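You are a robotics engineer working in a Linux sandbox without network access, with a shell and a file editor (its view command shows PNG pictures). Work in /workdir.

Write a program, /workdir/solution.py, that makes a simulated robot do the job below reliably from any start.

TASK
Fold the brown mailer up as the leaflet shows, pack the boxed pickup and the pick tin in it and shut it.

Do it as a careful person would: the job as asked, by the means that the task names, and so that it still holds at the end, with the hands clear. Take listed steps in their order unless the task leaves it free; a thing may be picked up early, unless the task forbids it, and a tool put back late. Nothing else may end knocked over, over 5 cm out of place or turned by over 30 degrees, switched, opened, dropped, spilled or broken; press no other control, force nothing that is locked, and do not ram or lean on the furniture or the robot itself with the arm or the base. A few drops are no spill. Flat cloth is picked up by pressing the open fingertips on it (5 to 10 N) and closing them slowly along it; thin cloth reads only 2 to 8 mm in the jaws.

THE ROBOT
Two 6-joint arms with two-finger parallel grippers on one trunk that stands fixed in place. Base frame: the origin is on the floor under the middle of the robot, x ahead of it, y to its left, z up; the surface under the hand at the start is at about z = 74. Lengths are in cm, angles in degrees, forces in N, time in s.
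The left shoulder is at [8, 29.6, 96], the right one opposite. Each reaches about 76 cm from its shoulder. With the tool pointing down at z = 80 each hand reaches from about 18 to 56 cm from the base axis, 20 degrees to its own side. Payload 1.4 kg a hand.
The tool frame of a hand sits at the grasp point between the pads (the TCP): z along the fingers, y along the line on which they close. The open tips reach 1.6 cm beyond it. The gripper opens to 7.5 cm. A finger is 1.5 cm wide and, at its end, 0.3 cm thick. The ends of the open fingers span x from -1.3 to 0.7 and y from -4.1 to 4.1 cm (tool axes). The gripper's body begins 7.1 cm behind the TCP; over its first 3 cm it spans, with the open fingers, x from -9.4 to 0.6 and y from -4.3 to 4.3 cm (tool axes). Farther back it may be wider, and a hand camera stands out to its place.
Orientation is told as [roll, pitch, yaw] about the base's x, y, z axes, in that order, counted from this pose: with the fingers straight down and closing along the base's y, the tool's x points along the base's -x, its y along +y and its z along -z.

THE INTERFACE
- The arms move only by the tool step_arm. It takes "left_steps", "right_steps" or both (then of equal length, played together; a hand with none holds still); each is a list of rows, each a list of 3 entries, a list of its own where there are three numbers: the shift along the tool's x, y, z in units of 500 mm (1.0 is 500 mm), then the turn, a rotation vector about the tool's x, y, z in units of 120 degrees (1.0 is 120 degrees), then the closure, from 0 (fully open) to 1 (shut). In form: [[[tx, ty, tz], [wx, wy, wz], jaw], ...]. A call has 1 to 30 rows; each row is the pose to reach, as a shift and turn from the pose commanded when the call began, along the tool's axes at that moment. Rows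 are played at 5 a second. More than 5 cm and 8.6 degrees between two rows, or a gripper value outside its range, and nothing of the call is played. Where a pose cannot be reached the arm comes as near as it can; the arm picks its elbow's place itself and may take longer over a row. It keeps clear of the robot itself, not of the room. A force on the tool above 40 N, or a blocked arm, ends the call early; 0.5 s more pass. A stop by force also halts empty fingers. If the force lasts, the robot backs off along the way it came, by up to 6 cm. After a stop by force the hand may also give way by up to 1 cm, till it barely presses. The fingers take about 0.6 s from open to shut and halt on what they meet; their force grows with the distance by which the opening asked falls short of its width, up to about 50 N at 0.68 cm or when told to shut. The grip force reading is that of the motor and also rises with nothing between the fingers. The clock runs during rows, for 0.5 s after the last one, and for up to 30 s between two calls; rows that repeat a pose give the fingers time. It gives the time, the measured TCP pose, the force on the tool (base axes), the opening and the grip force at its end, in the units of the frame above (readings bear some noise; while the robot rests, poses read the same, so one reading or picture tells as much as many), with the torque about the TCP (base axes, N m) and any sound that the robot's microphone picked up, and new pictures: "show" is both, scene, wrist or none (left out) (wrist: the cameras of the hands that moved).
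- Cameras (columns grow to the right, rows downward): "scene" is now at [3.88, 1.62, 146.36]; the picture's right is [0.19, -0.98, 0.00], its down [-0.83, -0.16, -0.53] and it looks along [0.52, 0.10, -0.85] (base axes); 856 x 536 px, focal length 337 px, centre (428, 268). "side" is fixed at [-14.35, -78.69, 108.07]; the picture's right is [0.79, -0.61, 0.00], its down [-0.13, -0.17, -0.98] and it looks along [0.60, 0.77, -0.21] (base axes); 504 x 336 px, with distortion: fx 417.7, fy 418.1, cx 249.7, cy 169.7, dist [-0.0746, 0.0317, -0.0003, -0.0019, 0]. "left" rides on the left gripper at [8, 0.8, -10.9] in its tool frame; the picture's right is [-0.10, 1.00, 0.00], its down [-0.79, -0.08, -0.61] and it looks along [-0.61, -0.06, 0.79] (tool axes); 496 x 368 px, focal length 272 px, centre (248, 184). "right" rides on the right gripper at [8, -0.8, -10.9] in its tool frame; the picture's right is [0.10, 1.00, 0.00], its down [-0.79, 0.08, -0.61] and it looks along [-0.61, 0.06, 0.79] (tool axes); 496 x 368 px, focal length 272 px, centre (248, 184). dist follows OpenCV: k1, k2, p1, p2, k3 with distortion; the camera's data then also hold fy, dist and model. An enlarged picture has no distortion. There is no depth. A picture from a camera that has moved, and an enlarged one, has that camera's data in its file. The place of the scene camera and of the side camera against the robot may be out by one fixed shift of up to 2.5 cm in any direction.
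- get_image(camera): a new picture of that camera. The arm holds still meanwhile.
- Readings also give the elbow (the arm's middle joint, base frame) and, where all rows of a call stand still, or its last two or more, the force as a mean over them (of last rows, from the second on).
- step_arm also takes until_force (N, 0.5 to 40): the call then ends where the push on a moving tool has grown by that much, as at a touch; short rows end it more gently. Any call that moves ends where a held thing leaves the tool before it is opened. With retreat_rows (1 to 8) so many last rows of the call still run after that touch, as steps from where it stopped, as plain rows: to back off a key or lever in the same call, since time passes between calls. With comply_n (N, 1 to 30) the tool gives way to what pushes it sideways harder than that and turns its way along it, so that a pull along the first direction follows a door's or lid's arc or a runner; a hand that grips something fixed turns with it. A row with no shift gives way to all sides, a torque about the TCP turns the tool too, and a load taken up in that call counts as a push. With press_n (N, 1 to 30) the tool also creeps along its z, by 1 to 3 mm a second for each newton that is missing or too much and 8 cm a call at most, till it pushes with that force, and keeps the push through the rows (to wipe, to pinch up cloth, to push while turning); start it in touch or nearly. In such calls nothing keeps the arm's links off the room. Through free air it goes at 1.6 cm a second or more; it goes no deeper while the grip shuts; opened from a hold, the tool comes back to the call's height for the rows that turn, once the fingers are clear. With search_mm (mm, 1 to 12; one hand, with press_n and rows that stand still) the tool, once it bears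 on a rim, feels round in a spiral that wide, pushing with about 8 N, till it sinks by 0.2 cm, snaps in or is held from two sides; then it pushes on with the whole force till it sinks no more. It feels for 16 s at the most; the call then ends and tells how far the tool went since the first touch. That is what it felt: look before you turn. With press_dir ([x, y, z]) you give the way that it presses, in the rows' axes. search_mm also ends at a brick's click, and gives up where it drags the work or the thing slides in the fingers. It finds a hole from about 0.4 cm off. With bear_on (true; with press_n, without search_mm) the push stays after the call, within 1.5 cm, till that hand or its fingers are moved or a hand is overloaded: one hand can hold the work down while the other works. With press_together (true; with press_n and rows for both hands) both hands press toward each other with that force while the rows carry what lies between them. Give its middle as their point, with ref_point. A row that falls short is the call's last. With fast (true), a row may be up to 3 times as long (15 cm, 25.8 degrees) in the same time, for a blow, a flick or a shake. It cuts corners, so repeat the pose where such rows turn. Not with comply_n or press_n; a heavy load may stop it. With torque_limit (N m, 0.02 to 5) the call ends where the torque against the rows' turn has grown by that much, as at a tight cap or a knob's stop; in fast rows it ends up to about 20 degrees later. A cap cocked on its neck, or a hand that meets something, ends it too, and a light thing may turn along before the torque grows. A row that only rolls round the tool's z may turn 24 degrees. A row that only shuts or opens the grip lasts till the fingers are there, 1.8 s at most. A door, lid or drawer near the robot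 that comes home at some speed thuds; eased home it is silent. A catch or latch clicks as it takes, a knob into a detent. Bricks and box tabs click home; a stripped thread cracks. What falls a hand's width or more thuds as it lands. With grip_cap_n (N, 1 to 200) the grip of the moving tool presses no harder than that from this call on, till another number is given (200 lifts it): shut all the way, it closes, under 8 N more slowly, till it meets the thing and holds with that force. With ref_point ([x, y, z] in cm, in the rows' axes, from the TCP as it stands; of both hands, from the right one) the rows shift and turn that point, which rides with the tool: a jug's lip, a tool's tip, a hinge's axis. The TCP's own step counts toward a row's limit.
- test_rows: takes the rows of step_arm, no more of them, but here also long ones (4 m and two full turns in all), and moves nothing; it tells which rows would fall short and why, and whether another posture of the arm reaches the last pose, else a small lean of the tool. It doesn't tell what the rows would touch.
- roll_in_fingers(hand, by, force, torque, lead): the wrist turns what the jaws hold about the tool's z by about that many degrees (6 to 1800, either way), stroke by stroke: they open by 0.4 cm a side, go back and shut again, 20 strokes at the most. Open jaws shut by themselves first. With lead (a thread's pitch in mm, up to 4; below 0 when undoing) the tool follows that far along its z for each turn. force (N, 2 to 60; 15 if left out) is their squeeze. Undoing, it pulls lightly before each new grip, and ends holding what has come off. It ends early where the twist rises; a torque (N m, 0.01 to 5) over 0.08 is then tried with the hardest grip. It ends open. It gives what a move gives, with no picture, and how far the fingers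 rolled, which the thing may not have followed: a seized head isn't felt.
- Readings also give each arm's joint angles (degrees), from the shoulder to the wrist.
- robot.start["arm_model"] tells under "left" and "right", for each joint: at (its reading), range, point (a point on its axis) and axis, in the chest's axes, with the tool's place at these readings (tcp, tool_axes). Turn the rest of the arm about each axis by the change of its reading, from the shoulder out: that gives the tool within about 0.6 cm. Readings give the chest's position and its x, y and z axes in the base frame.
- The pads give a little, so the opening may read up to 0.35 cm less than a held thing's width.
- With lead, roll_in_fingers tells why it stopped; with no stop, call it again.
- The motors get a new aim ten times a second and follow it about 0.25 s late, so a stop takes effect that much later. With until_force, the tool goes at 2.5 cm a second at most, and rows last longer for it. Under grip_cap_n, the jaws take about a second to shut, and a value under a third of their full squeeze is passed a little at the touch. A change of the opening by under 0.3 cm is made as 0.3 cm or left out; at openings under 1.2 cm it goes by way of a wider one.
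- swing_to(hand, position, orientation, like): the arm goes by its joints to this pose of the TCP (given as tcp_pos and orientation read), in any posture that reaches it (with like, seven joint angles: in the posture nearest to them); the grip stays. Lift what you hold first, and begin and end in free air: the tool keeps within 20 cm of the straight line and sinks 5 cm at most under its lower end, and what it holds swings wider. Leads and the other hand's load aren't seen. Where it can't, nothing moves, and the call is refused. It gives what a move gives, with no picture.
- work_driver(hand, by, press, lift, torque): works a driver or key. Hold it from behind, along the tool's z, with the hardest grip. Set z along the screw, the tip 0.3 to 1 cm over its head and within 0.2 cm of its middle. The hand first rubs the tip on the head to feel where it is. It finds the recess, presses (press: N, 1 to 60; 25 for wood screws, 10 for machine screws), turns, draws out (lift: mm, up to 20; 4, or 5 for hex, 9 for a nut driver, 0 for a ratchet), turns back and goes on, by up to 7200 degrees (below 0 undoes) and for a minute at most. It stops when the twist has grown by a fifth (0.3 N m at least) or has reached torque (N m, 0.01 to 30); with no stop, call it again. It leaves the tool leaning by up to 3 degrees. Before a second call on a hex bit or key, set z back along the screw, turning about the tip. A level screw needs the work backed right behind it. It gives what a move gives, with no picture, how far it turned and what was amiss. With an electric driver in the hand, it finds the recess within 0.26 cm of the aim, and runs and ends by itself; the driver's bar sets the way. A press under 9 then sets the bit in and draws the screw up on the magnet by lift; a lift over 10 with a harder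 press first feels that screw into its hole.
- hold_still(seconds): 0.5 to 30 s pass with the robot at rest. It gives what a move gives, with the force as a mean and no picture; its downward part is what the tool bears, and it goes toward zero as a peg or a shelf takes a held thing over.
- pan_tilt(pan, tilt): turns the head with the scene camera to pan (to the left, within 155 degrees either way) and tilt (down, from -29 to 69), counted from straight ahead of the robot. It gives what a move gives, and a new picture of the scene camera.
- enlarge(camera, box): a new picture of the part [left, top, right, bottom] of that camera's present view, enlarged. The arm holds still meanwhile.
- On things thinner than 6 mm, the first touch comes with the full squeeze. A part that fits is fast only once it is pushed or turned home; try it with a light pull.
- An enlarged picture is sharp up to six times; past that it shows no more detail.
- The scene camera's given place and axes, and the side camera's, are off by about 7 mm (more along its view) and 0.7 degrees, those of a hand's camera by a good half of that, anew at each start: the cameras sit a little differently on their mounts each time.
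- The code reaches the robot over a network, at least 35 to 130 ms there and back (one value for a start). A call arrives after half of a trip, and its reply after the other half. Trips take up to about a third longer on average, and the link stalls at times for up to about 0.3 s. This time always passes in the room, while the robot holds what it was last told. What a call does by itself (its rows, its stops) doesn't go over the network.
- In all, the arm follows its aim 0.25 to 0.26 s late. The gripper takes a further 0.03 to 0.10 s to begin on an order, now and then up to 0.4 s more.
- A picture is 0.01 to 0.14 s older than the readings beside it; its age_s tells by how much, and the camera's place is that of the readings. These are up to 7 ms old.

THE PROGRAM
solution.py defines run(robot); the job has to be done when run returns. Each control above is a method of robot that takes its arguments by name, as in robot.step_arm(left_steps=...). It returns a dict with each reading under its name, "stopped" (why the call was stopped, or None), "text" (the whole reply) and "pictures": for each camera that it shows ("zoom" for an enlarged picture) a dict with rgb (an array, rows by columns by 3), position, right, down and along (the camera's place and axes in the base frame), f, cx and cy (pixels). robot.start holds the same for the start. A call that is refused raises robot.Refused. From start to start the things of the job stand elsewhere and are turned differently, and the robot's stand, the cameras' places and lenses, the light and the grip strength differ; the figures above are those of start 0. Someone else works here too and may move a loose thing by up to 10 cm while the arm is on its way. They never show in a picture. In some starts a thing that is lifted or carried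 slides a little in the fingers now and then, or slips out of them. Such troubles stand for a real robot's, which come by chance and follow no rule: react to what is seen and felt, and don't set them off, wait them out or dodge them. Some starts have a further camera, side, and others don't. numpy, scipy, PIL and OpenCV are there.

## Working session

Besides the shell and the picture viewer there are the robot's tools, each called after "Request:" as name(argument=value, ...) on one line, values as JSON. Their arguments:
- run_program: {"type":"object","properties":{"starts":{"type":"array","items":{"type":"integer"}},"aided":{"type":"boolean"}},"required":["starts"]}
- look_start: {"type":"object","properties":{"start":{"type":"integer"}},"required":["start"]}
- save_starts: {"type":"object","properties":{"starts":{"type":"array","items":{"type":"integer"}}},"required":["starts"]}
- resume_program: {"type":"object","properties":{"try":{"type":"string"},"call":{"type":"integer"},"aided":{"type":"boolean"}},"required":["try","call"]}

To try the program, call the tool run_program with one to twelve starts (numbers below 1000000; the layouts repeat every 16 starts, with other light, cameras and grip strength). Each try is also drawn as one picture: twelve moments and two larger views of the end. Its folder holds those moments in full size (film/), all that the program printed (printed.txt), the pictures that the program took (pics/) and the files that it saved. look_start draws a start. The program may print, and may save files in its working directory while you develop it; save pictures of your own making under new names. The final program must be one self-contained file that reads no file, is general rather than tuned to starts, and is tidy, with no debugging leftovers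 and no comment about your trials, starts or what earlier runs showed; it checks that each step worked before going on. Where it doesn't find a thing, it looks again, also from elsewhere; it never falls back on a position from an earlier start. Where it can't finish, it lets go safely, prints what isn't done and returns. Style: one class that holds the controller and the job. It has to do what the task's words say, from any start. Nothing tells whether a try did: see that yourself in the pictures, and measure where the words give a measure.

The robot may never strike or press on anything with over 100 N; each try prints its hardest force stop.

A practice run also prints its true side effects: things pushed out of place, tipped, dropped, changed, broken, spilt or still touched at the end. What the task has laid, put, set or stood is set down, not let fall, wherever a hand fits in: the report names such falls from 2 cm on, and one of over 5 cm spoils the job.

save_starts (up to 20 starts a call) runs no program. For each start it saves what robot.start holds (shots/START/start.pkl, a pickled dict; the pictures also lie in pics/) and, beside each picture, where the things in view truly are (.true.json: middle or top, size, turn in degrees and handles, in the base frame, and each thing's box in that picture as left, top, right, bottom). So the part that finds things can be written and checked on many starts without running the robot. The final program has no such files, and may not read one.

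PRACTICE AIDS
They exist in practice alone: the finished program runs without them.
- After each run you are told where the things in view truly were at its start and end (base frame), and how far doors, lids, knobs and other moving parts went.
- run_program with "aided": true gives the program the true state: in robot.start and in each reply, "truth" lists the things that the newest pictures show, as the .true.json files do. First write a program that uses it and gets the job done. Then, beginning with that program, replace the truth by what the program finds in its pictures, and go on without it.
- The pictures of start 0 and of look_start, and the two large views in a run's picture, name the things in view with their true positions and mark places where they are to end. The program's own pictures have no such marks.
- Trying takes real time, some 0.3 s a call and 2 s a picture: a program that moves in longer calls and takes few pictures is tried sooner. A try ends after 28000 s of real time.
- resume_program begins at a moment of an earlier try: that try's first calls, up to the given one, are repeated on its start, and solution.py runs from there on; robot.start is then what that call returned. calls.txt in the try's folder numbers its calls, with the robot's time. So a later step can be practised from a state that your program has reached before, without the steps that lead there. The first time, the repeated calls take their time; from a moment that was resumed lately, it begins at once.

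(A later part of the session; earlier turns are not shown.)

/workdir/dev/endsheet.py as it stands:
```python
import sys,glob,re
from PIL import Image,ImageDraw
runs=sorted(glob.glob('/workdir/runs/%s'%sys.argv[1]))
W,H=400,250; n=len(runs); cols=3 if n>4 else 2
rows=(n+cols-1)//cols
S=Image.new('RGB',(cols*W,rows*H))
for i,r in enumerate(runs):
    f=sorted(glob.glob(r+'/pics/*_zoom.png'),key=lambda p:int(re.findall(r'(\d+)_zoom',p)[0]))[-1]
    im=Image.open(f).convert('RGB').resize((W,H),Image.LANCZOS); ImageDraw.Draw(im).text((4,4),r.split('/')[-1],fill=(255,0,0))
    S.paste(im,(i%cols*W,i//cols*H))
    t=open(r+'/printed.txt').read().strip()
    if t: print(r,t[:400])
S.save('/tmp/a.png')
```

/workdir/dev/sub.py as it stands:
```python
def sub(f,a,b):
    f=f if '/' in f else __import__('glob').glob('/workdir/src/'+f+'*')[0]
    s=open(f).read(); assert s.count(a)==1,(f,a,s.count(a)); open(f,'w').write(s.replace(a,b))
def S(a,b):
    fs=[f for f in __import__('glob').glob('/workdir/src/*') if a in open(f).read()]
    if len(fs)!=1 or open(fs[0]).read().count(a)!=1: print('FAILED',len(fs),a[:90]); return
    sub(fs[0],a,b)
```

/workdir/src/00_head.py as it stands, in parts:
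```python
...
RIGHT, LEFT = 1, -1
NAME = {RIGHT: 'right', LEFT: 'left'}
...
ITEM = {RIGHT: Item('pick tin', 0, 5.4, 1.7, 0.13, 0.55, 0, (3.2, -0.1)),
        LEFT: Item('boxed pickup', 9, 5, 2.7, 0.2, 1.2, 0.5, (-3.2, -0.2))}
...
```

```bash
cd /workdir && for r in 51 52 53 54 55 56; do echo == $r; timeout 280 python3 dev/replay.py 134_start$r 2>&1 | tail -9 | cut -c1-150; done
```

```text
== 51
22 551_zoom [ 39.5   0.4 -88.7] [0.71 0.68] Li=14
23 581_left [ 39.2   0.3 -88.9] [0.89 0.51 0.33] Lo=89 Lt=86 Li=94
24 604_left [ 39.   -0.2 -86.7] [0.9  0.48 0.32]
25 627_left [ 39.   -0.2 -86.9] [0.89 0.51 0.28]
26 653_left [ 39.6  -0.6 -87.5] [0.81 0.82 0.57] lid=3 tuck=76
27 671_left [ 39.7  -0.5 -87.1] [0.85 0.39 0.32] lid=0 Rw=98
28 687_left [ 39.3  -0.5 -87.5] [0.85 0.42 0.31] Lw=110
29 701_left [ 39.   -0.6 -87.8] [0.55 0.98 0.59] lid=92 tuck=88
pictures used 181 of 181
== 52
22 555_left [ 38.1   0.5 -89.5] [0.85 0.6  0.31] Lo=89 Lt=86 Li=94
23 578_left [ 38.    0.2 -88.4] [0.84 0.58 0.43]
24 599_left [ 38.8   0.  -89.6] [0.83 0.59 0.27]
25 618_left [ 38.8   0.1 -90. ] [0.84 0.61 0.35]
26 643_left [ 39.3  -0.3 -90.7] [0.76 0.84 0.51] tuck=72
27 661_left [ 39.4  -0.3 -90.7] [0.75 0.52 0.23] Rw=103
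28 677_left [ 39.5  -0.3 -91. ] [0.73 0.52 0.31] Lw=110
29 692_left [ 39.2  -0.4 -91.3] [0.63 0.93 0.77] lid=87 tuck=87
pictures used 179 of 179
== 53
12 345_left [ 38.8   1.8 -88.4] [0.89 0.63 0.61] front=93 Rfe=-34 Lfe=-34
13 366_left [ 38.7   1.8 -88.4] [0.87 0.68 0.44] front=83 Rfe=92 Rbe=92
14 386_left [ 38.7   1.8 -88.4] [0.85 0.55 0.56] back=73 Lfe=84 Lbe=92
15 397_zoom [ 38.8   1.8 -88.3] [0.83 0.73] Ri=16
16 439_left [ 38.7   1.8 -88. ] [0.89 0.48 0.62] front=88 back=89 Ro=90 Rt=85 Ri=93
17 449_zoom [ 38.7   1.8 -88. ] [0.77 0.69] Li=15
18 480_left [ 38.6   1.7 -88.4] [0.86 0.47 0.41] Lo=90 Lt=86 Li=94
diverged wanted zoom, got /workdir/runs/134_start53/pics/496_right.png in ['scene_view', 'mailer_view', 'follow_mailer', 'measure', 'look', 'achieve']
pictures used 122 of 162
== 54
19 511_left [ 38.5   0.5 -85.1] [0.87 0.48 0.38] Lo=90 Lt=86 Li=94
20 531_left [ 38.8   0.2 -89.2] [0.84 0.49 0.39]
21 550_left [ 38.6  -0.4 -86.8] [0.88 0.42 0.38]
22 575_left [ 38.5  -0.3 -87.1] [0.88 0.39 0.42]
23 600_left [ 38.7  -0.8 -88.2] [0.86 0.75 0.71] tuck=77
24 617_left [ 38.7  -0.8 -87.9] [0.89 0.4  0.46] Rw=101
25 634_left [ 38.4  -0.8 -88.4] [0.85 0.52 0.41] Lw=103
26 647_left [ 38.1  -0.9 -88.7] [0.49 0.84 0.75] lid=91 tuck=88
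pictures used 167 of 167
== 55
0 069_left [ 27.  -15.6 -92.7] [0.72 0.67 0.56]
diverged wanted scene, got /workdir/runs/134_start55/pics/091_zoom.png in ['scene_view', 'follow_mailer', 'slide_blank', 'achieve', 'bring_to', 'prepa
pictures used 27 of 158
== 56
18 468_zoom [ 39.1   0.2 -90.2] [0.75 0.66] Li=11
19 497_left [ 39.    0.  -90.7] [0.87 0.62 0.34] Lo=89 Lt=86 Li=94
20 520_left [ 38.8  -0.4 -89.1] [0.87 0.6  0.43]
21 543_left [ 38.8  -0.3 -89.4] [0.86 0.58 0.43]
22 568_left [ 39.   -0.9 -89.4] [0.88 0.89 0.74] tuck=74
23 585_left [ 38.9  -0.9 -89.3] [0.84 0.47 0.5 ] Rw=108
24 602_left [ 38.6  -0.9 -89.8] [0.83 0.49 0.51] Lw=109
25 615_left [ 38.3  -1.  -90. ] [0.5  0.76 0.65] lid=91 tuck=88
pictures used 158 of 158
```

```bash
cd /workdir && cat > /tmp/e.py <<'E'
exec(open('/workdir/dev/sub.py').read())
S("""        for hand in NAME:
            yield f'pack the {ITEM[hand].name}'""","""        for hand in (LEFT, RIGHT):
            yield f'pack the {ITEM[hand].name}'""")
E
python3 /tmp/e.py; dev/final; cp -r src old/src_135; diff old/src_134/70_job.py src/70_job.py
```

```text
1741 solution.py
61c61
<         for hand in NAME:
---
>         for hand in (LEFT, RIGHT):
```

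Request:
run_program(starts=[57,58,59,60,61,62])

```text
start 57: the program ran to its end; ended at 1049 s after 552 calls; force stops 0; side effects: none; picture: runs/135_start57/film.png
truly, at the start (base frame, cm): brown mailer middle [43.8, 13.9, 74.1], turned -109.0 degrees; boxed pickup middle [43.9, 52.4, 75.3], turned 163.0 degrees; brown mailer inside top [44.2, 13.8, 74.3], turned -109.0 degrees; pick tin middle [44.2, -19.2, 74.8], turned 30.0 degrees; brown mailer left front ear middle [39.1, 27.7, 74.1], turned to -0.0 degrees (shut 90.0, open 0.0); brown mailer front wall middle [35.3, 16.8, 74.1], turned to 0.0 degrees (shut 90.0, open 0.0); brown mailer left outer wall middle [48.0, 26.0, 74.1], turned to -0.0 degrees (shut 90.0, open 0.0); brown mailer right front ear middle [31.6, 5.9, 74.1], turned to -0.0 degrees (shut 90.0, open 0.0); brown mailer left wall top middle [49.2, 29.6, 74.1], turned to 0.0 degrees (shut 90.0, open 0.0); brown mailer left inner wall middle [50.4, 33.1, 74.1], turned to 0.0 degrees (shut 90.0, open 0.0); brown mailer right outer wall middle [39.7, 1.8, 74.1], turned to -0.0 degrees (shut 90.0, open 0.0); brown mailer left back ear middle [56.1, 21.9, 74.1], turned to 0.0 degrees (shut 90.0, open 0.0); brown mailer back wall middle [52.5, 10.9, 74.1], turned to -0.0 degrees (shut 90.0, open 0.0); brown mailer right wall top middle [38.5, -1.8, 74.1], turned to 0.0 degrees (shut 90.0, open 0.0); brown mailer right back ear middle [48.6, 0.1, 74.1], turned to 0.0 degrees (shut 90.0, open 0.0); brown mailer right inner wall middle [37.3, -5.3, 74.1], turned to 0.0 degrees (shut 90.0, open 0.0)
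truly, at the end (base frame, cm): brown mailer middle [37.9, -0.3, 74.1], turned -89.0 degrees; boxed pickup middle [38.3, 3.1, 75.6], turned -179.0 degrees; brown mailer inside top [38.3, -0.3, 74.3], turned -89.0 degrees; pick tin middle [38.1, -3.7, 75.1], turned 13.0 degrees; brown mailer right wall top middle [38.0, -9.3, 81.0], turned to 90.9 degrees (shut 90.0, open 0.0); brown mailer left wall top middle [37.8, 8.8, 81.1], turned to 90.3 degrees (shut 90.0, open 0.0); brown mailer right outer wall middle [38.0, -9.6, 77.6], turned to 89.6 degrees (shut 90.0, open 0.0); brown mailer right front ear middle [34.8, -9.3, 77.5], turned to 89.5 degrees (shut 90.0, open 0.0); brown mailer right lid wing middle [38.1, -8.0, 78.3], turned to 99.7 degrees (shut 90.0, open 0.0); brown mailer right inner wall middle [38.0, -8.9, 77.6], turned to 88.5 degrees (shut 90.0, open 0.0); brown mailer left outer wall middle [37.8, 9.1, 77.6], turned to 89.6 degrees (shut 90.0, open 0.0); brown mailer left front ear middle [34.6, 8.7, 77.5], turned to 89.5 degrees (shut 90.0, open 0.0); brown mailer right back ear middle [41.1, -9.2, 77.4], turned to 89.5 degrees (shut 90.0, open 0.0); brown mailer left lid wing middle [38.0, 7.4, 78.3], turned to 102.7 degrees (shut 90.0, open 0.0); brown mailer left inner wall middle [37.8, 8.4, 77.7], turned to 89.1 degrees (shut 90.0, open 0.0); brown mailer left back ear middle [40.9, 8.8, 77.4], turned to 89.5 degrees (shut 90.0, open 0.0)
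truly, parts that move: brown mailer left front ear turns from 90 (shut) to 0 (open) degrees: -0 at the start, -68.1 to 158.2 on the way, 89.5 at the end; brown mailer front wall turns from 90 (shut) to 0 (open) degrees: 0 at the start, 0 to 158 on the way, 89.4 at the end; brown mailer left outer wall turns from 90 (shut) to 0 (open) degrees: -0 at the start, -0.9 to 90.4 on the way, 89.6 at the end; brown mailer right front ear turns from 90 (shut) to 0 (open) degrees: -0 at the start, -68.1 to 155.7 on the way, 89.5 at the end; brown mailer left wall top turns from 90 (shut) to 0 (open) degrees: 0 at the start, -0.4 to 98.3 on the way, 90.3 at the end; brown mailer left inner wall turns from 90 (shut) to 0 (open) degrees: 0 at the start, 0 to 109.4 on the way, 89.1 at the end; brown mailer right outer wall turns from 90 (shut) to 0 (open) degrees: -0 at the start, -0 to 90.4 on the way, 89.6 at the end; brown mailer left back ear turns from 90 (shut) to 0 (open) degrees: 0 at the start, -70.5 to 153.8 on the way, 89.5 at the end

start 58: the program ran to its end; ended at 1100 s after 592 calls; force stops 0; side effects: none; picture: runs/135_start58/film.png
truly, at the start (base frame, cm): brown mailer middle [31.0, -3.4, 74.1], turned -96.0 degrees; boxed pickup middle [51.4, 21.4, 75.3], turned 15.0 degrees; brown mailer inside top [31.4, -3.4, 74.3], turned -96.0 degrees; pick tin middle [37.5, -33.5, 74.8], turned -140.0 degrees; brown mailer right back ear middle [38.7, -15.8, 74.1], turned to 0.0 degrees (shut 90.0, open 0.0); brown mailer right outer wall middle [29.7, -16.1, 74.1], turned to -0.0 degrees (shut 90.0, open 0.0); brown mailer right wall top middle [29.3, -19.9, 74.1], turned to 0.0 degrees (shut 90.0, open 0.0); brown mailer right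 inner wall middle [28.9, -23.6, 74.1], turned to 0.0 degrees (shut 90.0, open 0.0); brown mailer right lid wing middle [47.8, -15.9, 74.1], turned to 0.0 degrees (shut 90.0, open 0.0); brown mailer back wall middle [40.1, -4.3, 74.1], turned to -0.0 degrees (shut 90.0, open 0.0); brown mailer right front ear middle [20.9, -13.9, 74.1], turned to -0.0 degrees (shut 90.0, open 0.0); brown mailer lid middle [48.9, -5.2, 74.1], turned to -0.0 degrees (shut 90.0, open 0.0); brown mailer front wall middle [22.0, -2.5, 74.1], turned to 0.0 degrees (shut 90.0, open 0.0); brown mailer tuck flap middle [57.5, -6.1, 74.1], turned to -0.0 degrees (shut 90.0, open 0.0); brown mailer left back ear middle [41.1, 7.1, 74.1], turned to 0.0 degrees (shut 90.0, open 0.0); brown mailer left lid wing middle [50.0, 5.5, 74.1], turned to 0.0 degrees (shut 90.0, open 0.0)
truly, at the end (base frame, cm): brown mailer middle [39.1, -0.7, 74.1], turned -92.0 degrees; boxed pickup middle [39.1, 3.1, 75.6], turned -2.0 degrees; brown mailer inside top [39.5, -0.7, 74.3], turned -92.0 degrees; pick tin middle [39.0, -4.0, 75.1], turned -137.0 degrees; brown mailer left wall top middle [39.3, 8.3, 81.0], turned to 90.7 degrees (shut 90.0, open 0.0); brown mailer right wall top middle [38.8, -9.7, 81.0], turned to 90.4 degrees (shut 90.0, open 0.0); brown mailer left outer wall middle [39.3, 8.7, 77.6], turned to 89.6 degrees (shut 90.0, open 0.0); brown mailer left front ear middle [36.1, 8.4, 77.5], turned to 89.5 degrees (shut 90.0, open 0.0); brown mailer right outer wall middle [38.8, -10.0, 77.6], turned to 89.6 degrees (shut 90.0, open 0.0); brown mailer right front ear middle [35.7, -9.6, 77.5], turned to 89.5 degrees (shut 90.0, open 0.0); brown mailer left lid wing middle [39.4, 7.1, 78.3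], turned to 99.1 degrees (shut 90.0, open 0.0); brown mailer left inner wall middle [39.3, 8.0, 77.6], turned to 88.7 degrees (shut 90.0, open 0.0); brown mailer right lid wing middle [39.0, -8.4, 78.3], turned to 101.2 degrees (shut 90.0, open 0.0); brown mailer right inner wall middle [38.8, -9.3, 77.6], turned to 89.0 degrees (shut 90.0, open 0.0); brown mailer right back ear middle [41.9, -9.8, 77.4], turned to 89.5 degrees (shut 90.0, open 0.0); brown mailer left back ear middle [42.4, 8.2, 77.4], turned to 89.5 degrees (shut 90.0, open 0.0)
truly, parts that move: brown mailer right back ear turns from 90 (shut) to 0 (open) degrees: 0 at the start, -68.8 to 155.7 on the way, 89.5 at the end; brown mailer right outer wall turns from 90 (shut) to 0 (open) degrees: -0 at the start, -0 to 90.4 on the way, 89.6 at the end; brown mailer right wall top turns from 90 (shut) to 0 (open) degrees: 0 at the start, 0 to 99.1 on the way, 90.4 at the end; brown mailer right inner wall turns from 90 (shut) to 0 (open) degrees: 0 at the start, 0 to 109 on the way, 89 at the end; brown mailer right lid wing turns from 90 (shut) to 0 (open) degrees: 0 at the start, -22.7 to 169.6 on the way, 101.2 at the end; brown mailer back wall turns from 90 (shut) to 0 (open) degrees: -0 at the start, -0.1 to 159.5 on the way, 91.1 at the end; brown mailer right front ear turns from 90 (shut) to 0 (open) degrees: -0 at the start, -73.2 to 157.1 on the way, 89.5 at the end; brown mailer lid turns from 90 (shut) to 0 (open) degrees: -0 at the start, -2.6 to 91.3 on the way, 91.3 at the end

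start 59: the program ran to its end; ended at 1097 s after 589 calls; force stops 0; side effects: none; picture: runs/135_start59/film.png
truly, at the start (base frame, cm): brown mailer middle [34.3, 0.5, 74.1], turned -111.0 degrees; boxed pickup middle [41.8, 38.5, 75.3], turned 90.0 degrees; brown mailer inside top [34.7, 0.3, 74.3], turned -111.0 degrees; pick tin middle [38.2, -36.5, 74.8], turned -82.0 degrees; brown mailer right outer wall middle [29.7, -11.5, 74.1], turned to -0.0 degrees (shut 90.0, open 0.0); brown mailer right wall top middle [28.4, -15.0, 74.1], turned to 0.0 degrees (shut 90.0, open 0.0); brown mailer right inner wall middle [27.0, -18.5, 74.1], turned to 0.0 degrees (shut 90.0, open 0.0); brown mailer right back ear middle [38.5, -13.5, 74.1], turned to 0.0 degrees (shut 90.0, open 0.0); brown mailer right front ear middle [21.8, -7.0, 74.1], turned to -0.0 degrees (shut 90.0, open 0.0); brown mailer back wall middle [42.8, -2.8, 74.1], turned to -0.0 degrees (shut 90.0, open 0.0); brown mailer right lid wing middle [47.3, -16.1, 74.1], turned to 0.0 degrees (shut 90.0, open 0.0); brown mailer front wall middle [25.9, 3.7, 74.1], turned to 0.0 degrees (shut 90.0, open 0.0); brown mailer left front ear middle [30.1, 14.4, 74.1], turned to -0.0 degrees (shut 90.0, open 0.0); brown mailer lid middle [51.2, -6.0, 74.1], turned to -0.0 degrees (shut 90.0, open 0.0); brown mailer left outer wall middle [39.0, 12.4, 74.1], turned to -0.0 degrees (shut 90.0, open 0.0); brown mailer left wall top middle [40.3, 15.9, 74.1], turned to 0.0 degrees (shut 90.0, open 0.0)
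truly, at the end (base frame, cm): brown mailer middle [39.5, -1.0, 74.1], turned -88.0 degrees; boxed pickup middle [39.7, 2.4, 75.6], turned 1.0 degrees; brown mailer inside top [39.9, -1.0, 74.3], turned -88.0 degrees; pick tin middle [39.6, -4.6, 75.1], turned -63.0 degrees; brown mailer right wall top middle [39.8, -10.0, 81.1], turned to 89.9 degrees (shut 90.0, open 0.0); brown mailer left wall top middle [39.3, 8.0, 81.1], turned to 90.3 degrees (shut 90.0, open 0.0); brown mailer right outer wall middle [39.8, -10.3, 77.6], turned to 89.6 degrees (shut 90.0, open 0.0); brown mailer right front ear middle [36.7, -10.1, 77.5], turned to 89.5 degrees (shut 90.0, open 0.0); brown mailer right lid wing middle [39.9, -8.9, 78.3], turned to 96.6 degrees (shut 90.0, open 0.0); brown mailer left outer wall middle [39.2, 8.4, 77.6], turned to 89.6 degrees (shut 90.0, open 0.0); brown mailer right inner wall middle [39.8, -9.6, 77.7], turned to 89.5 degrees (shut 90.0, open 0.0); brown mailer left front ear middle [36.1, 7.9, 77.5], turned to 89.5 degrees (shut 90.0, open 0.0); brown mailer left lid wing middle [39.5, 6.7, 78.4], turned to 102.8 degrees (shut 90.0, open 0.0); brown mailer left inner wall middle [39.3, 7.7, 77.7], turned to 89.1 degrees (shut 90.0, open 0.0); brown mailer left back ear middle [42.3, 8.1, 77.4], turned to 89.5 degrees (shut 90.0, open 0.0); brown mailer right back ear middle [42.9, -9.9, 77.4], turned to 89.5 degrees (shut 90.0, open 0.0)
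truly, parts that move: brown mailer right outer wall turns from 90 (shut) to 0 (open) degrees: -0 at the start, -0 to 90.3 on the way, 89.6 at the end; brown mailer right wall top turns from 90 (shut) to 0 (open) degrees: 0 at the start, 0 to 99.4 on the way, 89.9 at the end; brown mailer right inner wall turns from 90 (shut) to 0 (open) degrees: 0 at the start, 0 to 109.5 on the way, 89.5 at the end; brown mailer right back ear turns from 90 (shut) to 0 (open) degrees: 0 at the start, -56.2 to 157.1 on the way, 89.5 at the end; brown mailer right front ear turns from 90 (shut) to 0 (open) degrees: -0 at the start, -66.5 to 154 on the way, 89.5 at the end; brown mailer back wall turns from 90 (shut) to 0 (open) degrees: -0 at the start, -0 to 155.5 on the way, 90.9 at the end; brown mailer right lid wing turns from 90 (shut) to 0 (open) degrees: 0 at the start, -22.6 to 162.1 on the way, 96.6 at the end; brown mailer front wall turns from 90 (shut) to 0 (open) degrees: 0 at the start, 0 to 157.5 on the way, 89.4 at the end

start 60: the program ran to its end; ended at 1069 s after 597 calls; force stops 0; side effects: none; picture: runs/135_start60/film.png
truly, at the start (base frame, cm): brown mailer middle [28.5, 4.7, 74.1], turned -85.0 degrees; boxed pickup middle [36.3, 35.6, 75.3], turned -163.0 degrees; brown mailer inside top [28.9, 4.7, 74.3], turned -85.0 degrees; pick tin middle [29.1, -40.1, 74.8], turned -50.0 degrees; brown mailer left outer wall middle [27.5, 17.5, 74.1], turned to -0.0 degrees (shut 90.0, open 0.0); brown mailer left back ear middle [36.5, 16.9, 74.1], turned to 0.0 degrees (shut 90.0, open 0.0); brown mailer back wall middle [37.6, 5.5, 74.1], turned to -0.0 degrees (shut 90.0, open 0.0); brown mailer left wall top middle [27.1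, 21.2, 74.1], turned to 0.0 degrees (shut 90.0, open 0.0); brown mailer left front ear middle [18.6, 15.4, 74.1], turned to -0.0 degrees (shut 90.0, open 0.0); brown mailer left inner wall middle [26.8, 24.9, 74.1], turned to 0.0 degrees (shut 90.0, open 0.0); brown mailer front wall middle [19.5, 4.0, 74.1], turned to 0.0 degrees (shut 90.0, open 0.0); brown mailer left lid wing middle [45.6, 16.9, 74.1], turned to 0.0 degrees (shut 90.0, open 0.0); brown mailer lid middle [46.5, 6.2, 74.1], turned to -0.0 degrees (shut 90.0, open 0.0); brown mailer right back ear middle [38.4, -6.0, 74.1], turned to 0.0 degrees (shut 90.0, open 0.0); brown mailer right outer wall middle [29.6, -8.1, 74.1], turned to -0.0 degrees (shut 90.0, open 0.0); brown mailer right front ear middle [20.5, -7.5, 74.1], turned to -0.0 degrees (shut 90.0, open 0.0)
truly, at the end (base frame, cm): brown mailer middle [38.1, -0.2, 74.1], turned -94.0 degrees; boxed pickup middle [38.3, 3.7, 75.6], turned 176.0 degrees; brown mailer inside top [38.5, -0.2, 74.3], turned -94.0 degrees; pick tin middle [37.7, -3.5, 75.1], turned 7.0 degrees; brown mailer right wall top middle [37.4, -9.2, 81.1], turned to 90.3 degrees (shut 90.0, open 0.0); brown mailer left wall top middle [38.7, 8.8, 81.1], turned to 89.8 degrees (shut 90.0, open 0.0); brown mailer right outer wall middle [37.4, -9.5, 77.6], turned to 89.6 degrees (shut 90.0, open 0.0); brown mailer left front ear middle [35.6, 9.0, 77.5], turned to 89.5 degrees (shut 90.0, open 0.0); brown mailer right lid wing middle [37.7, -8.1, 78.3], turned to 97.2 degrees (shut 90.0, open 0.0); brown mailer right front ear middle [34.3, -9.0, 77.5], turned to 89.5 degrees (shut 90.0, open 0.0); brown mailer left outer wall middle [38.8, 9.1, 77.6], turned to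 89.6 degrees (shut 90.0, open 0.0); brown mailer right inner wall middle [37.5, -8.8, 77.7], turned to 89.1 degrees (shut 90.0, open 0.0); brown mailer left lid wing middle [38.8, 7.7, 78.3], turned to 95.3 degrees (shut 90.0, open 0.0); brown mailer left inner wall middle [38.7, 8.4, 77.7], turned to 89.6 degrees (shut 90.0, open 0.0); brown mailer right back ear middle [40.5, -9.4, 77.4], turned to 89.5 degrees (shut 90.0, open 0.0); brown mailer left back ear middle [41.8, 8.6, 77.4], turned to 89.5 degrees (shut 90.0, open 0.0)
truly, parts that move: brown mailer left outer wall turns from 90 (shut) to 0 (open) degrees: -0 at the start, -0 to 90.3 on the way, 89.6 at the end; brown mailer left back ear turns from 90 (shut) to 0 (open) degrees: 0 at the start, -51.9 to 156.5 on the way, 89.5 at the end; brown mailer back wall turns from 90 (shut) to 0 (open) degrees: -0 at the start, -0.2 to 154.3 on the way, 91.1 at the end; brown mailer left wall top turns from 90 (shut) to 0 (open) degrees: 0 at the start, -0.4 to 99.1 on the way, 89.8 at the end; brown mailer left front ear turns from 90 (shut) to 0 (open) degrees: -0 at the start, -68.1 to 154.8 on the way, 89.5 at the end; brown mailer left inner wall turns from 90 (shut) to 0 (open) degrees: 0 at the start, 0 to 108.8 on the way, 89.6 at the end; brown mailer front wall turns from 90 (shut) to 0 (open) degrees: 0 at the start, 0 to 158 on the way, 89.3 at the end; brown mailer left lid wing turns from 90 (shut) to 0 (open) degrees: 0 at the start, -22.9 to 159.8 on the way, 95.3 at the end

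start 61: the program ran to its end; ended at 1059 s after 575 calls; force stops 0; side effects: none; picture: runs/135_start61/film.png
truly, at the start (base frame, cm): brown mailer middle [35.2, -3.3, 74.1], turned -79.0 degrees; boxed pickup middle [46.8, 24.4, 75.3], turned -12.0 degrees; brown mailer inside top [35.6, -3.2, 74.3], turned -79.0 degrees; pick tin middle [36.5, -35.6, 74.8], turned 139.0 degrees; brown mailer left front ear middle [24.3, 6.4, 74.1], turned to -0.0 degrees (shut 90.0, open 0.0); brown mailer left outer wall middle [32.9, 9.3, 74.1], turned to -0.0 degrees (shut 90.0, open 0.0); brown mailer left wall top middle [32.2, 13.0, 74.1], turned to 0.0 degrees (shut 90.0, open 0.0); brown mailer right front ear middle [28.5, -16.3, 74.1], turned to -0.0 degrees (shut 90.0, open 0.0); brown mailer left inner wall middle [31.5, 16.6, 74.1], turned to 0.0 degrees (shut 90.0, open 0.0); brown mailer front wall middle [26.3, -5.0, 74.1], turned to 0.0 degrees (shut 90.0, open 0.0); brown mailer right outer wall middle [37.6, -15.9, 74.1], turned to -0.0 degrees (shut 90.0, open 0.0); brown mailer right wall top middle [38.3, -19.6, 74.1], turned to 0.0 degrees (shut 90.0, open 0.0); brown mailer right inner wall middle [38.9, -23.3, 74.1], turned to 0.0 degrees (shut 90.0, open 0.0); brown mailer left back ear middle [41.9, 9.6, 74.1], turned to 0.0 degrees (shut 90.0, open 0.0); brown mailer right back ear middle [46.1, -13.0, 74.1], turned to 0.0 degrees (shut 90.0, open 0.0); brown mailer back wall middle [44.2, -1.6, 74.1], turned to -0.0 degrees (shut 90.0, open 0.0)
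truly, at the end (base frame, cm): brown mailer middle [38.2, 1.1, 74.1], turned -88.0 degrees; boxed pickup middle [38.2, 4.6, 75.6], turned 2.0 degrees; brown mailer inside top [38.6, 1.1, 74.3], turned -88.0 degrees; pick tin middle [38.0, -2.4, 75.1], turned 150.0 degrees; brown mailer left wall top middle [37.9, 10.1, 81.1], turned to 89.7 degrees (shut 90.0, open 0.0); brown mailer right wall top middle [38.5, -7.9, 81.1], turned to 90.0 degrees (shut 90.0, open 0.0); brown mailer left outer wall middle [37.9, 10.5, 77.6], turned to 89.6 degrees (shut 90.0, open 0.0); brown mailer right front ear middle [35.4, -8.0, 77.5], turned to 89.5 degrees (shut 90.0, open 0.0); brown mailer right outer wall middle [38.6, -8.2, 77.6], turned to 89.6 degrees (shut 90.0, open 0.0); brown mailer left front ear middle [34.7, 10.0, 77.5], turned to 89.5 degrees (shut 90.0, open 0.0); brown mailer left lid wing middle [38.1, 8.9, 78.3], turned to 99.8 degrees (shut 90.0, open 0.0); brown mailer right lid wing middle [38.7, -6.8, 78.3], turned to 95.6 degrees (shut 90.0, open 0.0); brown mailer left inner wall middle [37.9, 9.8, 77.7], turned to 89.7 degrees (shut 90.0, open 0.0); brown mailer right inner wall middle [38.5, -7.5, 77.7], turned to 89.4 degrees (shut 90.0, open 0.0); brown mailer left back ear middle [40.9, 10.2, 77.4], turned to 89.5 degrees (shut 90.0, open 0.0); brown mailer right back ear middle [41.6, -7.8, 77.4], turned to 89.5 degrees (shut 90.0, open 0.0)
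truly, parts that move: brown mailer left front ear turns from 90 (shut) to 0 (open) degrees: -0 at the start, -63.5 to 160.6 on the way, 89.5 at the end; brown mailer left outer wall turns from 90 (shut) to 0 (open) degrees: -0 at the start, -0.6 to 90.4 on the way, 89.6 at the end; brown mailer left wall top turns from 90 (shut) to 0 (open) degrees: 0 at the start, -0.4 to 98.6 on the way, 89.7 at the end; brown mailer right front ear turns from 90 (shut) to 0 (open) degrees: -0 at the start, -63.5 to 153.3 on the way, 89.5 at the end; brown mailer left inner wall turns from 90 (shut) to 0 (open) degrees: 0 at the start, 0 to 109.1 on the way, 89.7 at the end; brown mailer front wall turns from 90 (shut) to 0 (open) degrees: 0 at the start, 0 to 156.6 on the way, 89.3 at the end; brown mailer right outer wall turns from 90 (shut) to 0 (open) degrees: -0 at the start, -0 to 90.4 on the way, 89.6 at the end; brown mailer right wall top turns from 90 (shut) to 0 (open) degrees: 0 at the start, 0 to 99.4 on the way, 90 at the end

start 62: the program ran to its end; ended at 1053 s after 581 calls; force stops 0; side effects: none; picture: runs/135_start62/film.png
truly, at the start (base frame, cm): brown mailer middle [41.6, 1.7, 74.1], turned -106.0 degrees; boxed pickup middle [41.5, 41.3, 75.3], turned 51.0 degrees; brown mailer inside top [42.0, 1.6, 74.3], turned -106.0 degrees; pick tin middle [48.2, -34.8, 74.8], turned 138.0 degrees; brown mailer left front ear middle [36.2, 15.2, 74.1], turned to -0.0 degrees (shut 90.0, open 0.0); brown mailer right inner wall middle [36.0, -17.8, 74.1], turned to 0.0 degrees (shut 90.0, open 0.0); brown mailer right wall top middle [37.0, -14.2, 74.1], turned to 0.0 degrees (shut 90.0, open 0.0); brown mailer right outer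 wall middle [38.1, -10.6, 74.1], turned to -0.0 degrees (shut 90.0, open 0.0); brown mailer left outer wall middle [45.2, 14.0, 74.1], turned to -0.0 degrees (shut 90.0, open 0.0); brown mailer left wall top middle [46.2, 17.6, 74.1], turned to 0.0 degrees (shut 90.0, open 0.0); brown mailer right front ear middle [29.8, -6.9, 74.1], turned to -0.0 degrees (shut 90.0, open 0.0); brown mailer right back ear middle [47.0, -11.9, 74.1], turned to 0.0 degrees (shut 90.0, open 0.0); brown mailer left inner wall middle [47.2, 21.2, 74.1], turned to 0.0 degrees (shut 90.0, open 0.0); brown mailer front wall middle [32.9, 4.2, 74.1], turned to 0.0 degrees (shut 90.0, open 0.0); brown mailer left back ear middle [53.4, 10.3, 74.1], turned to 0.0 degrees (shut 90.0, open 0.0); brown mailer right lid wing middle [55.9, -13.7, 74.1], turned to 0.0 degrees (shut 90.0, open 0.0)
truly, at the end (base frame, cm): brown mailer middle [39.4, -0.1, 74.1], turned -88.0 degrees; boxed pickup middle [39.3, 3.3, 75.6], turned 3.0 degrees; brown mailer inside top [39.8, -0.1, 74.3], turned -88.0 degrees; pick tin middle [39.7, -3.7, 75.1], turned 144.0 degrees; brown mailer left wall top middle [39.1, 8.9, 81.1], turned to 90.0 degrees (shut 90.0, open 0.0); brown mailer right wall top middle [39.8, -9.1, 81.0], turned to 90.4 degrees (shut 90.0, open 0.0); brown mailer right front ear middle [36.6, -9.2, 77.5], turned to 89.5 degrees (shut 90.0, open 0.0); brown mailer left outer wall middle [39.0, 9.3, 77.6], turned to 89.6 degrees (shut 90.0, open 0.0); brown mailer right outer wall middle [39.8, -9.4, 77.6], turned to 89.6 degrees (shut 90.0, open 0.0); brown mailer right lid wing middle [39.9, -8.0, 78.3], turned to 95.2 degrees (shut 90.0, open 0.0); brown mailer left front ear middle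 [35.9, 8.8, 77.5], turned to 89.5 degrees (shut 90.0, open 0.0); brown mailer left lid wing middle [39.3, 7.6, 78.3], turned to 100.7 degrees (shut 90.0, open 0.0); brown mailer left inner wall middle [39.1, 8.5, 77.7], turned to 89.4 degrees (shut 90.0, open 0.0); brown mailer right inner wall middle [39.7, -8.7, 77.7], turned to 89.0 degrees (shut 90.0, open 0.0); brown mailer left back ear middle [42.1, 9.0, 77.4], turned to 89.5 degrees (shut 90.0, open 0.0); brown mailer right back ear middle [42.8, -9.0, 77.4], turned to 89.5 degrees (shut 90.0, open 0.0)
truly, parts that move: brown mailer left front ear turns from 90 (shut) to 0 (open) degrees: -0 at the start, -75.7 to 159.6 on the way, 89.5 at the end; brown mailer right inner wall turns from 90 (shut) to 0 (open) degrees: 0 at the start, 0 to 109.7 on the way, 89 at the end; brown mailer right wall top turns from 90 (shut) to 0 (open) degrees: 0 at the start, 0 to 99.3 on the way, 90.4 at the end; brown mailer right outer wall turns from 90 (shut) to 0 (open) degrees: -0 at the start, -0 to 90.4 on the way, 89.6 at the end; brown mailer left outer wall turns from 90 (shut) to 0 (open) degrees: -0 at the start, -1 to 90.4 on the way, 89.6 at the end; brown mailer left wall top turns from 90 (shut) to 0 (open) degrees: 0 at the start, -0.4 to 98.3 on the way, 90 at the end; brown mailer right front ear turns from 90 (shut) to 0 (open) degrees: -0 at the start, -75.7 to 163.7 on the way, 89.5 at the end; brown mailer right back ear turns from 90 (shut) to 0 (open) degrees: 0 at the start, -57.7 to 146.7 on the way, 89.5 at the end
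```

```bash
cd /workdir; for d in runs/135_*; do echo $d $(wc -c < $d/printed.txt); done; python3 dev/endsheet.py '135_*'
```

```text
runs/135_start57 0
runs/135_start58 0
runs/135_start59 0
runs/135_start60 0
runs/135_start61 0
runs/135_start62 0
```

View /tmp/a.png

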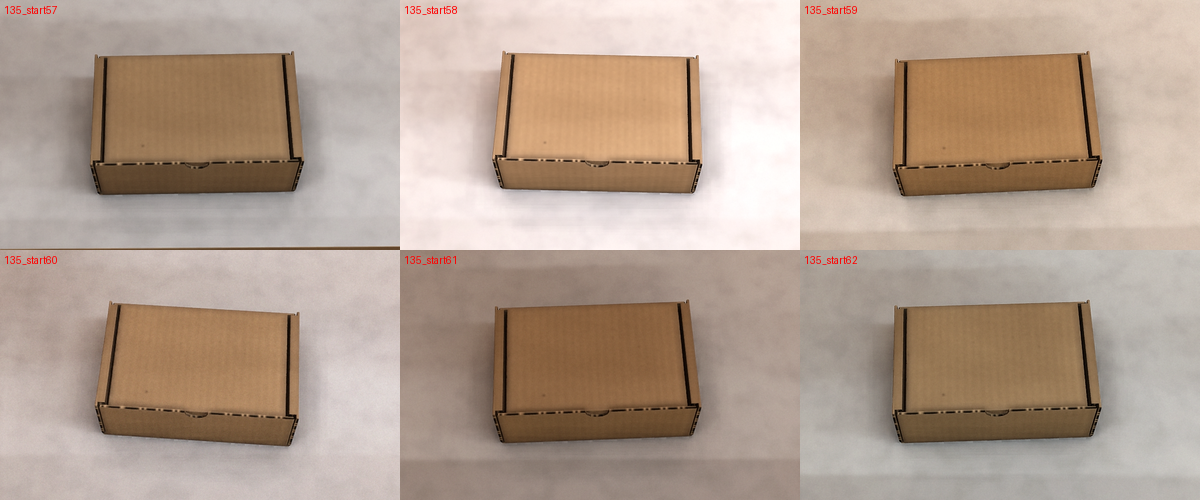

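Request:
run_program(starts=[63,64,65,66,67,68,69,70,71,72])

```text
start 63: the program ran to its end; ended at 1130 s after 612 calls; force stops 0; side effects: none; picture: runs/136_start63/film.png
truly, at the start (base frame, cm): brown mailer middle [36.2, -11.0, 74.1], turned 11.0 degrees; boxed pickup middle [54.3, 31.9, 75.3], turned -128.0 degrees; brown mailer inside top [36.2, -10.6, 74.3], turned 11.0 degrees; pick tin middle [38.4, -35.0, 74.8], turned 35.0 degrees; brown mailer tuck flap middle [31.3, 15.2, 74.1], turned to -0.0 degrees (shut 90.0, open 0.0); brown mailer left front ear middle [26.6, -21.9, 74.1], turned to -0.0 degrees (shut 90.0, open 0.0); brown mailer front wall middle [37.9, -19.9, 74.1], turned to 0.0 degrees (shut 90.0, open 0.0); brown mailer left inner wall middle [16.3, -14.8, 74.1], turned to -0.0 degrees (shut 90.0, open 0.0); brown mailer left wall top middle [20.0, -14.1, 74.1], turned to -0.0 degrees (shut 90.0, open 0.0)
truly, at the end (base frame, cm): brown mailer middle [39.7, -1.1, 74.1], turned -90.0 degrees; boxed pickup middle [39.6, 2.3, 75.6], turned -179.0 degrees; brown mailer inside top [40.1, -1.1, 74.3], turned -90.0 degrees; pick tin middle [39.8, -4.5, 75.1], turned 43.0 degrees; brown mailer right wall top middle [39.8, -10.1, 81.1], turned to 89.5 degrees (shut 90.0, open 0.0); brown mailer left wall top middle [39.6, 7.9, 81.1], turned to 90.3 degrees (shut 90.0, open 0.0); brown mailer right outer wall middle [39.8, -10.4, 77.6], turned to 89.6 degrees (shut 90.0, open 0.0); brown mailer left outer wall middle [39.6, 8.3, 77.6], turned to 89.6 degrees (shut 90.0, open 0.0); brown mailer right front ear middle [36.6, -10.1, 77.5], turned to 89.5 degrees (shut 90.0, open 0.0); brown mailer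 right lid wing middle [39.9, -8.9, 78.3], turned to 97.8 degrees (shut 90.0, open 0.0); brown mailer left front ear middle [36.5, 7.9, 77.5], turned to 89.5 degrees (shut 90.0, open 0.0); brown mailer right inner wall middle [39.8, -9.7, 77.7], turned to 89.9 degrees (shut 90.0, open 0.0); brown mailer left lid wing middle [39.8, 6.7, 78.3], turned to 99.8 degrees (shut 90.0, open 0.0); brown mailer left inner wall middle [39.6, 7.5, 77.7], turned to 89.1 degrees (shut 90.0, open 0.0); brown mailer right back ear middle [42.8, -10.1, 77.4], turned to 89.5 degrees (shut 90.0, open 0.0); brown mailer left back ear middle [42.7, 7.9, 77.4], turned to 89.5 degrees (shut 90.0, open 0.0)
truly, parts that move: brown mailer tuck flap turns from 90 (shut) to 0 (open) degrees: -0 at the start, -0 to 125.8 on the way, 88.3 at the end; brown mailer left front ear turns from 90 (shut) to 0 (open) degrees: -0 at the start, -74.9 to 159.3 on the way, 89.5 at the end; brown mailer front wall turns from 90 (shut) to 0 (open) degrees: 0 at the start, 0 to 160.1 on the way, 89.3 at the end; brown mailer left inner wall turns from 90 (shut) to 0 (open) degrees: -0 at the start, -0 to 105.6 on the way, 89.1 at the end; brown mailer left wall top turns from 90 (shut) to 0 (open) degrees: -0 at the start, -0.5 to 99.4 on the way, 90.3 at the end; brown mailer left outer wall turns from 90 (shut) to 0 (open) degrees: -0 at the start, -0.7 to 90.4 on the way, 89.6 at the end; brown mailer right front ear turns from 90 (shut) to 0 (open) degrees: -0 at the start, -74.9 to 154.9 on the way, 89.5 at the end; brown mailer right lid wing turns from 90 (shut) to 0 (open) degrees: 0 at the start, -22.5 to 163.9 on the way, 97.8 at the end

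start 64: the program ran to its end; ended at 1070 s after 569 calls; force stops 0; side effects: none; picture: runs/136_start64/film.png
truly, at the start (base frame, cm): brown mailer middle [43.5, 11.0, 74.1], turned -123.0 degrees; boxed pickup middle [33.7, 43.6, 75.3], turned 75.0 degrees; brown mailer inside top [43.9, 10.8, 74.3], turned -123.0 degrees; pick tin middle [49.4, -27.7, 74.8], turned 23.0 degrees; brown mailer left front ear middle [42.4, 25.6, 74.1], turned to -0.0 degrees (shut 90.0, open 0.0); brown mailer front wall middle [35.9, 16.0, 74.1], turned to 0.0 degrees (shut 90.0, open 0.0); brown mailer left outer wall middle [50.6, 21.7, 74.1], turned to -0.0 degrees (shut 90.0, open 0.0); brown mailer left wall top middle [52.6, 24.9, 74.1], turned to 0.0 degrees (shut 90.0, open 0.0); brown mailer left inner wall middle [54.7, 28.0, 74.1], turned to 0.0 degrees (shut 90.0, open 0.0); brown mailer right front ear middle [29.7, 6.4, 74.1], turned to -0.0 degrees (shut 90.0, open 0.0); brown mailer left back ear middle [57.3, 15.7, 74.1], turned to 0.0 degrees (shut 90.0, open 0.0); brown mailer back wall middle [51.1, 6.0, 74.1], turned to -0.0 degrees (shut 90.0, open 0.0); brown mailer right outer wall middle [36.5, 0.4, 74.1], turned to -0.0 degrees (shut 90.0, open 0.0); brown mailer right wall top middle [34.4, -2.8, 74.1], turned to 0.0 degrees (shut 90.0, open 0.0); brown mailer right back ear middle [44.7, -3.5, 74.1], turned to 0.0 degrees (shut 90.0, open 0.0); brown mailer right inner wall middle [32.4, -5.9, 74.1], turned to 0.0 degrees (shut 90.0, open 0.0)
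truly, at the end (base frame, cm): brown mailer middle [40.0, -0.2, 74.1], turned -91.0 degrees; boxed pickup middle [40.2, 3.1, 75.6], turned 0.0 degrees; brown mailer inside top [40.4, -0.2, 74.3], turned -91.0 degrees; pick tin middle [40.1, -3.2, 75.1], turned 17.0 degrees; brown mailer right wall top middle [39.8, -9.2, 81.0], turned to 90.8 degrees (shut 90.0, open 0.0); brown mailer left wall top middle [40.1, 8.8, 81.0], turned to 90.6 degrees (shut 90.0, open 0.0); brown mailer right outer wall middle [39.8, -9.6, 77.6], turned to 89.6 degrees (shut 90.0, open 0.0); brown mailer right front ear middle [36.6, -9.2, 77.5], turned to 89.5 degrees (shut 90.0, open 0.0); brown mailer right lid wing middle [40.0, -8.0, 78.3], turned to 98.8 degrees (shut 90.0, open 0.0); brown mailer right inner wall middle [39.8, -8.8, 77.6], turned to 88.6 degrees (shut 90.0, open 0.0); brown mailer left outer wall middle [40.1, 9.1, 77.6], turned to 89.6 degrees (shut 90.0, open 0.0); brown mailer left front ear middle [36.9, 8.9, 77.5], turned to 89.5 degrees (shut 90.0, open 0.0); brown mailer left lid wing middle [40.2, 7.5, 78.3], turned to 101.9 degrees (shut 90.0, open 0.0); brown mailer left inner wall middle [40.1, 8.4, 77.6], turned to 88.8 degrees (shut 90.0, open 0.0); brown mailer right back ear middle [42.9, -9.3, 77.4], turned to 89.5 degrees (shut 90.0, open 0.0); brown mailer left back ear middle [43.2, 8.8, 77.4], turned to 89.5 degrees (shut 90.0, open 0.0)
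truly, parts that move: brown mailer left front ear turns from 90 (shut) to 0 (open) degrees: -0 at the start, -72.8 to 157.5 on the way, 89.5 at the end; brown mailer front wall turns from 90 (shut) to 0 (open) degrees: 0 at the start, 0 to 159.5 on the way, 89.3 at the end; brown mailer left outer wall turns from 90 (shut) to 0 (open) degrees: -0 at the start, -0.7 to 90.4 on the way, 89.6 at the end; brown mailer left wall top turns from 90 (shut) to 0 (open) degrees: 0 at the start, -0.4 to 99.3 on the way, 90.6 at the end; brown mailer left inner wall turns from 90 (shut) to 0 (open) degrees: 0 at the start, 0 to 109 on the way, 88.8 at the end; brown mailer right front ear turns from 90 (shut) to 0 (open) degrees: -0 at the start, -72.8 to 156.4 on the way, 89.5 at the end; brown mailer left back ear turns from 90 (shut) to 0 (open) degrees: 0 at the start, -67.7 to 152.9 on the way, 89.5 at the end; brown mailer back wall turns from 90 (shut) to 0 (open) degrees: -0 at the start, -0 to 159.1 on the way, 91.1 at the end

start 65: the program ran to its end; ended at 1253 s after 701 calls; force stops 0; side effects: none; picture: runs/136_start65/film.png
truly, at the start (base frame, cm): brown mailer middle [40.9, 5.4, 74.1], turned 106.0 degrees; boxed pickup middle [60.8, 30.8, 75.3], turned 137.0 degrees; brown mailer inside top [40.5, 5.2, 74.3], turned 106.0 degrees; pick tin middle [42.8, -31.2, 74.8], turned 137.0 degrees; brown mailer left lid wing middle [26.7, -10.1, 74.1], turned to 0.0 degrees (shut 90.0, open 0.0); brown mailer left back ear middle [35.6, -8.2, 74.1], turned to 0.0 degrees (shut 90.0, open 0.0); brown mailer left outer wall middle [44.5, -6.9, 74.1], turned to -0.0 degrees (shut 90.0, open 0.0); brown mailer lid middle [23.6,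 0.2, 74.1], turned to -0.0 degrees (shut 90.0, open 0.0); brown mailer left wall top middle [45.6, -10.6, 74.1], turned to 0.0 degrees (shut 90.0, open 0.0); brown mailer back wall middle [32.2, 2.8, 74.1], turned to -0.0 degrees (shut 90.0, open 0.0); brown mailer left inner wall middle [46.6, -14.1, 74.1], turned to 0.0 degrees (shut 90.0, open 0.0); brown mailer tuck flap middle [15.4, -2.2, 74.1], turned to -0.0 degrees (shut 90.0, open 0.0); brown mailer left front ear middle [52.8, -3.2, 74.1], turned to -0.0 degrees (shut 90.0, open 0.0); brown mailer right lid wing middle [20.6, 10.6, 74.1], turned to -0.0 degrees (shut 90.0, open 0.0); brown mailer right back ear middle [29.0, 13.9, 74.1], turned to -0.0 degrees (shut 90.0, open 0.0); brown mailer front wall middle [49.6, 7.9, 74.1], turned to 0.0 degrees (shut 90.0, open 0.0)
truly, at the end (base frame, cm): brown mailer middle [40.3, -0.5, 74.1], turned -89.0 degrees; boxed pickup middle [40.3, 2.9, 75.6], turned -180.0 degrees; brown mailer inside top [40.7, -0.5, 74.3], turned -89.0 degrees; pick tin middle [40.3, -3.7, 75.1], turned 140.0 degrees; brown mailer right wall top middle [40.4, -9.6, 81.1], turned to 90.0 degrees (shut 90.0, open 0.0); brown mailer left wall top middle [40.3, 8.5, 81.1], turned to 89.8 degrees (shut 90.0, open 0.0); brown mailer right outer wall middle [40.4, -9.9, 77.6], turned to 89.6 degrees (shut 90.0, open 0.0); brown mailer right front ear middle [37.3, -9.6, 77.5], turned to 89.5 degrees (shut 90.0, open 0.0); brown mailer left outer wall middle [40.3, 8.8, 77.6], turned to 89.6 degrees (shut 90.0, open 0.0); brown mailer right lid wing middle [40.6, -8.3, 78.3], turned to 99.1 degrees (shut 90.0, open 0.0); brown mailer right inner wall middle [40.4, -9.2, 77.7], turned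 to 89.4 degrees (shut 90.0, open 0.0); brown mailer left front ear middle [37.1, 8.5, 77.5], turned to 89.5 degrees (shut 90.0, open 0.0); brown mailer left lid wing middle [40.4, 7.3, 78.3], turned to 97.3 degrees (shut 90.0, open 0.0); brown mailer left inner wall middle [40.3, 8.1, 77.7], turned to 89.6 degrees (shut 90.0, open 0.0); brown mailer right back ear middle [43.5, -9.5, 77.4], turned to 89.5 degrees (shut 90.0, open 0.0); brown mailer left back ear middle [43.3, 8.5, 77.4], turned to 89.5 degrees (shut 90.0, open 0.0)
truly, parts that move: brown mailer left lid wing turns from 90 (shut) to 0 (open) degrees: 0 at the start, -22.9 to 163.1 on the way, 97.3 at the end; brown mailer left back ear turns from 90 (shut) to 0 (open) degrees: 0 at the start, -53.2 to 158.9 on the way, 89.5 at the end; brown mailer left outer wall turns from 90 (shut) to 0 (open) degrees: -0 at the start, -0 to 90.4 on the way, 89.6 at the end; brown mailer lid turns from 90 (shut) to 0 (open) degrees: -0 at the start, -3.6 to 91.3 on the way, 91.3 at the end; brown mailer left wall top turns from 90 (shut) to 0 (open) degrees: 0 at the start, 0 to 99.4 on the way, 89.8 at the end; brown mailer back wall turns from 90 (shut) to 0 (open) degrees: -0 at the start, -0.1 to 154.7 on the way, 91.1 at the end; brown mailer left inner wall turns from 90 (shut) to 0 (open) degrees: 0 at the start, 0 to 107.2 on the way, 89.6 at the end; brown mailer tuck flap turns from 90 (shut) to 0 (open) degrees: -0 at the start, -0.2 to 124.1 on the way, 88.3 at the end

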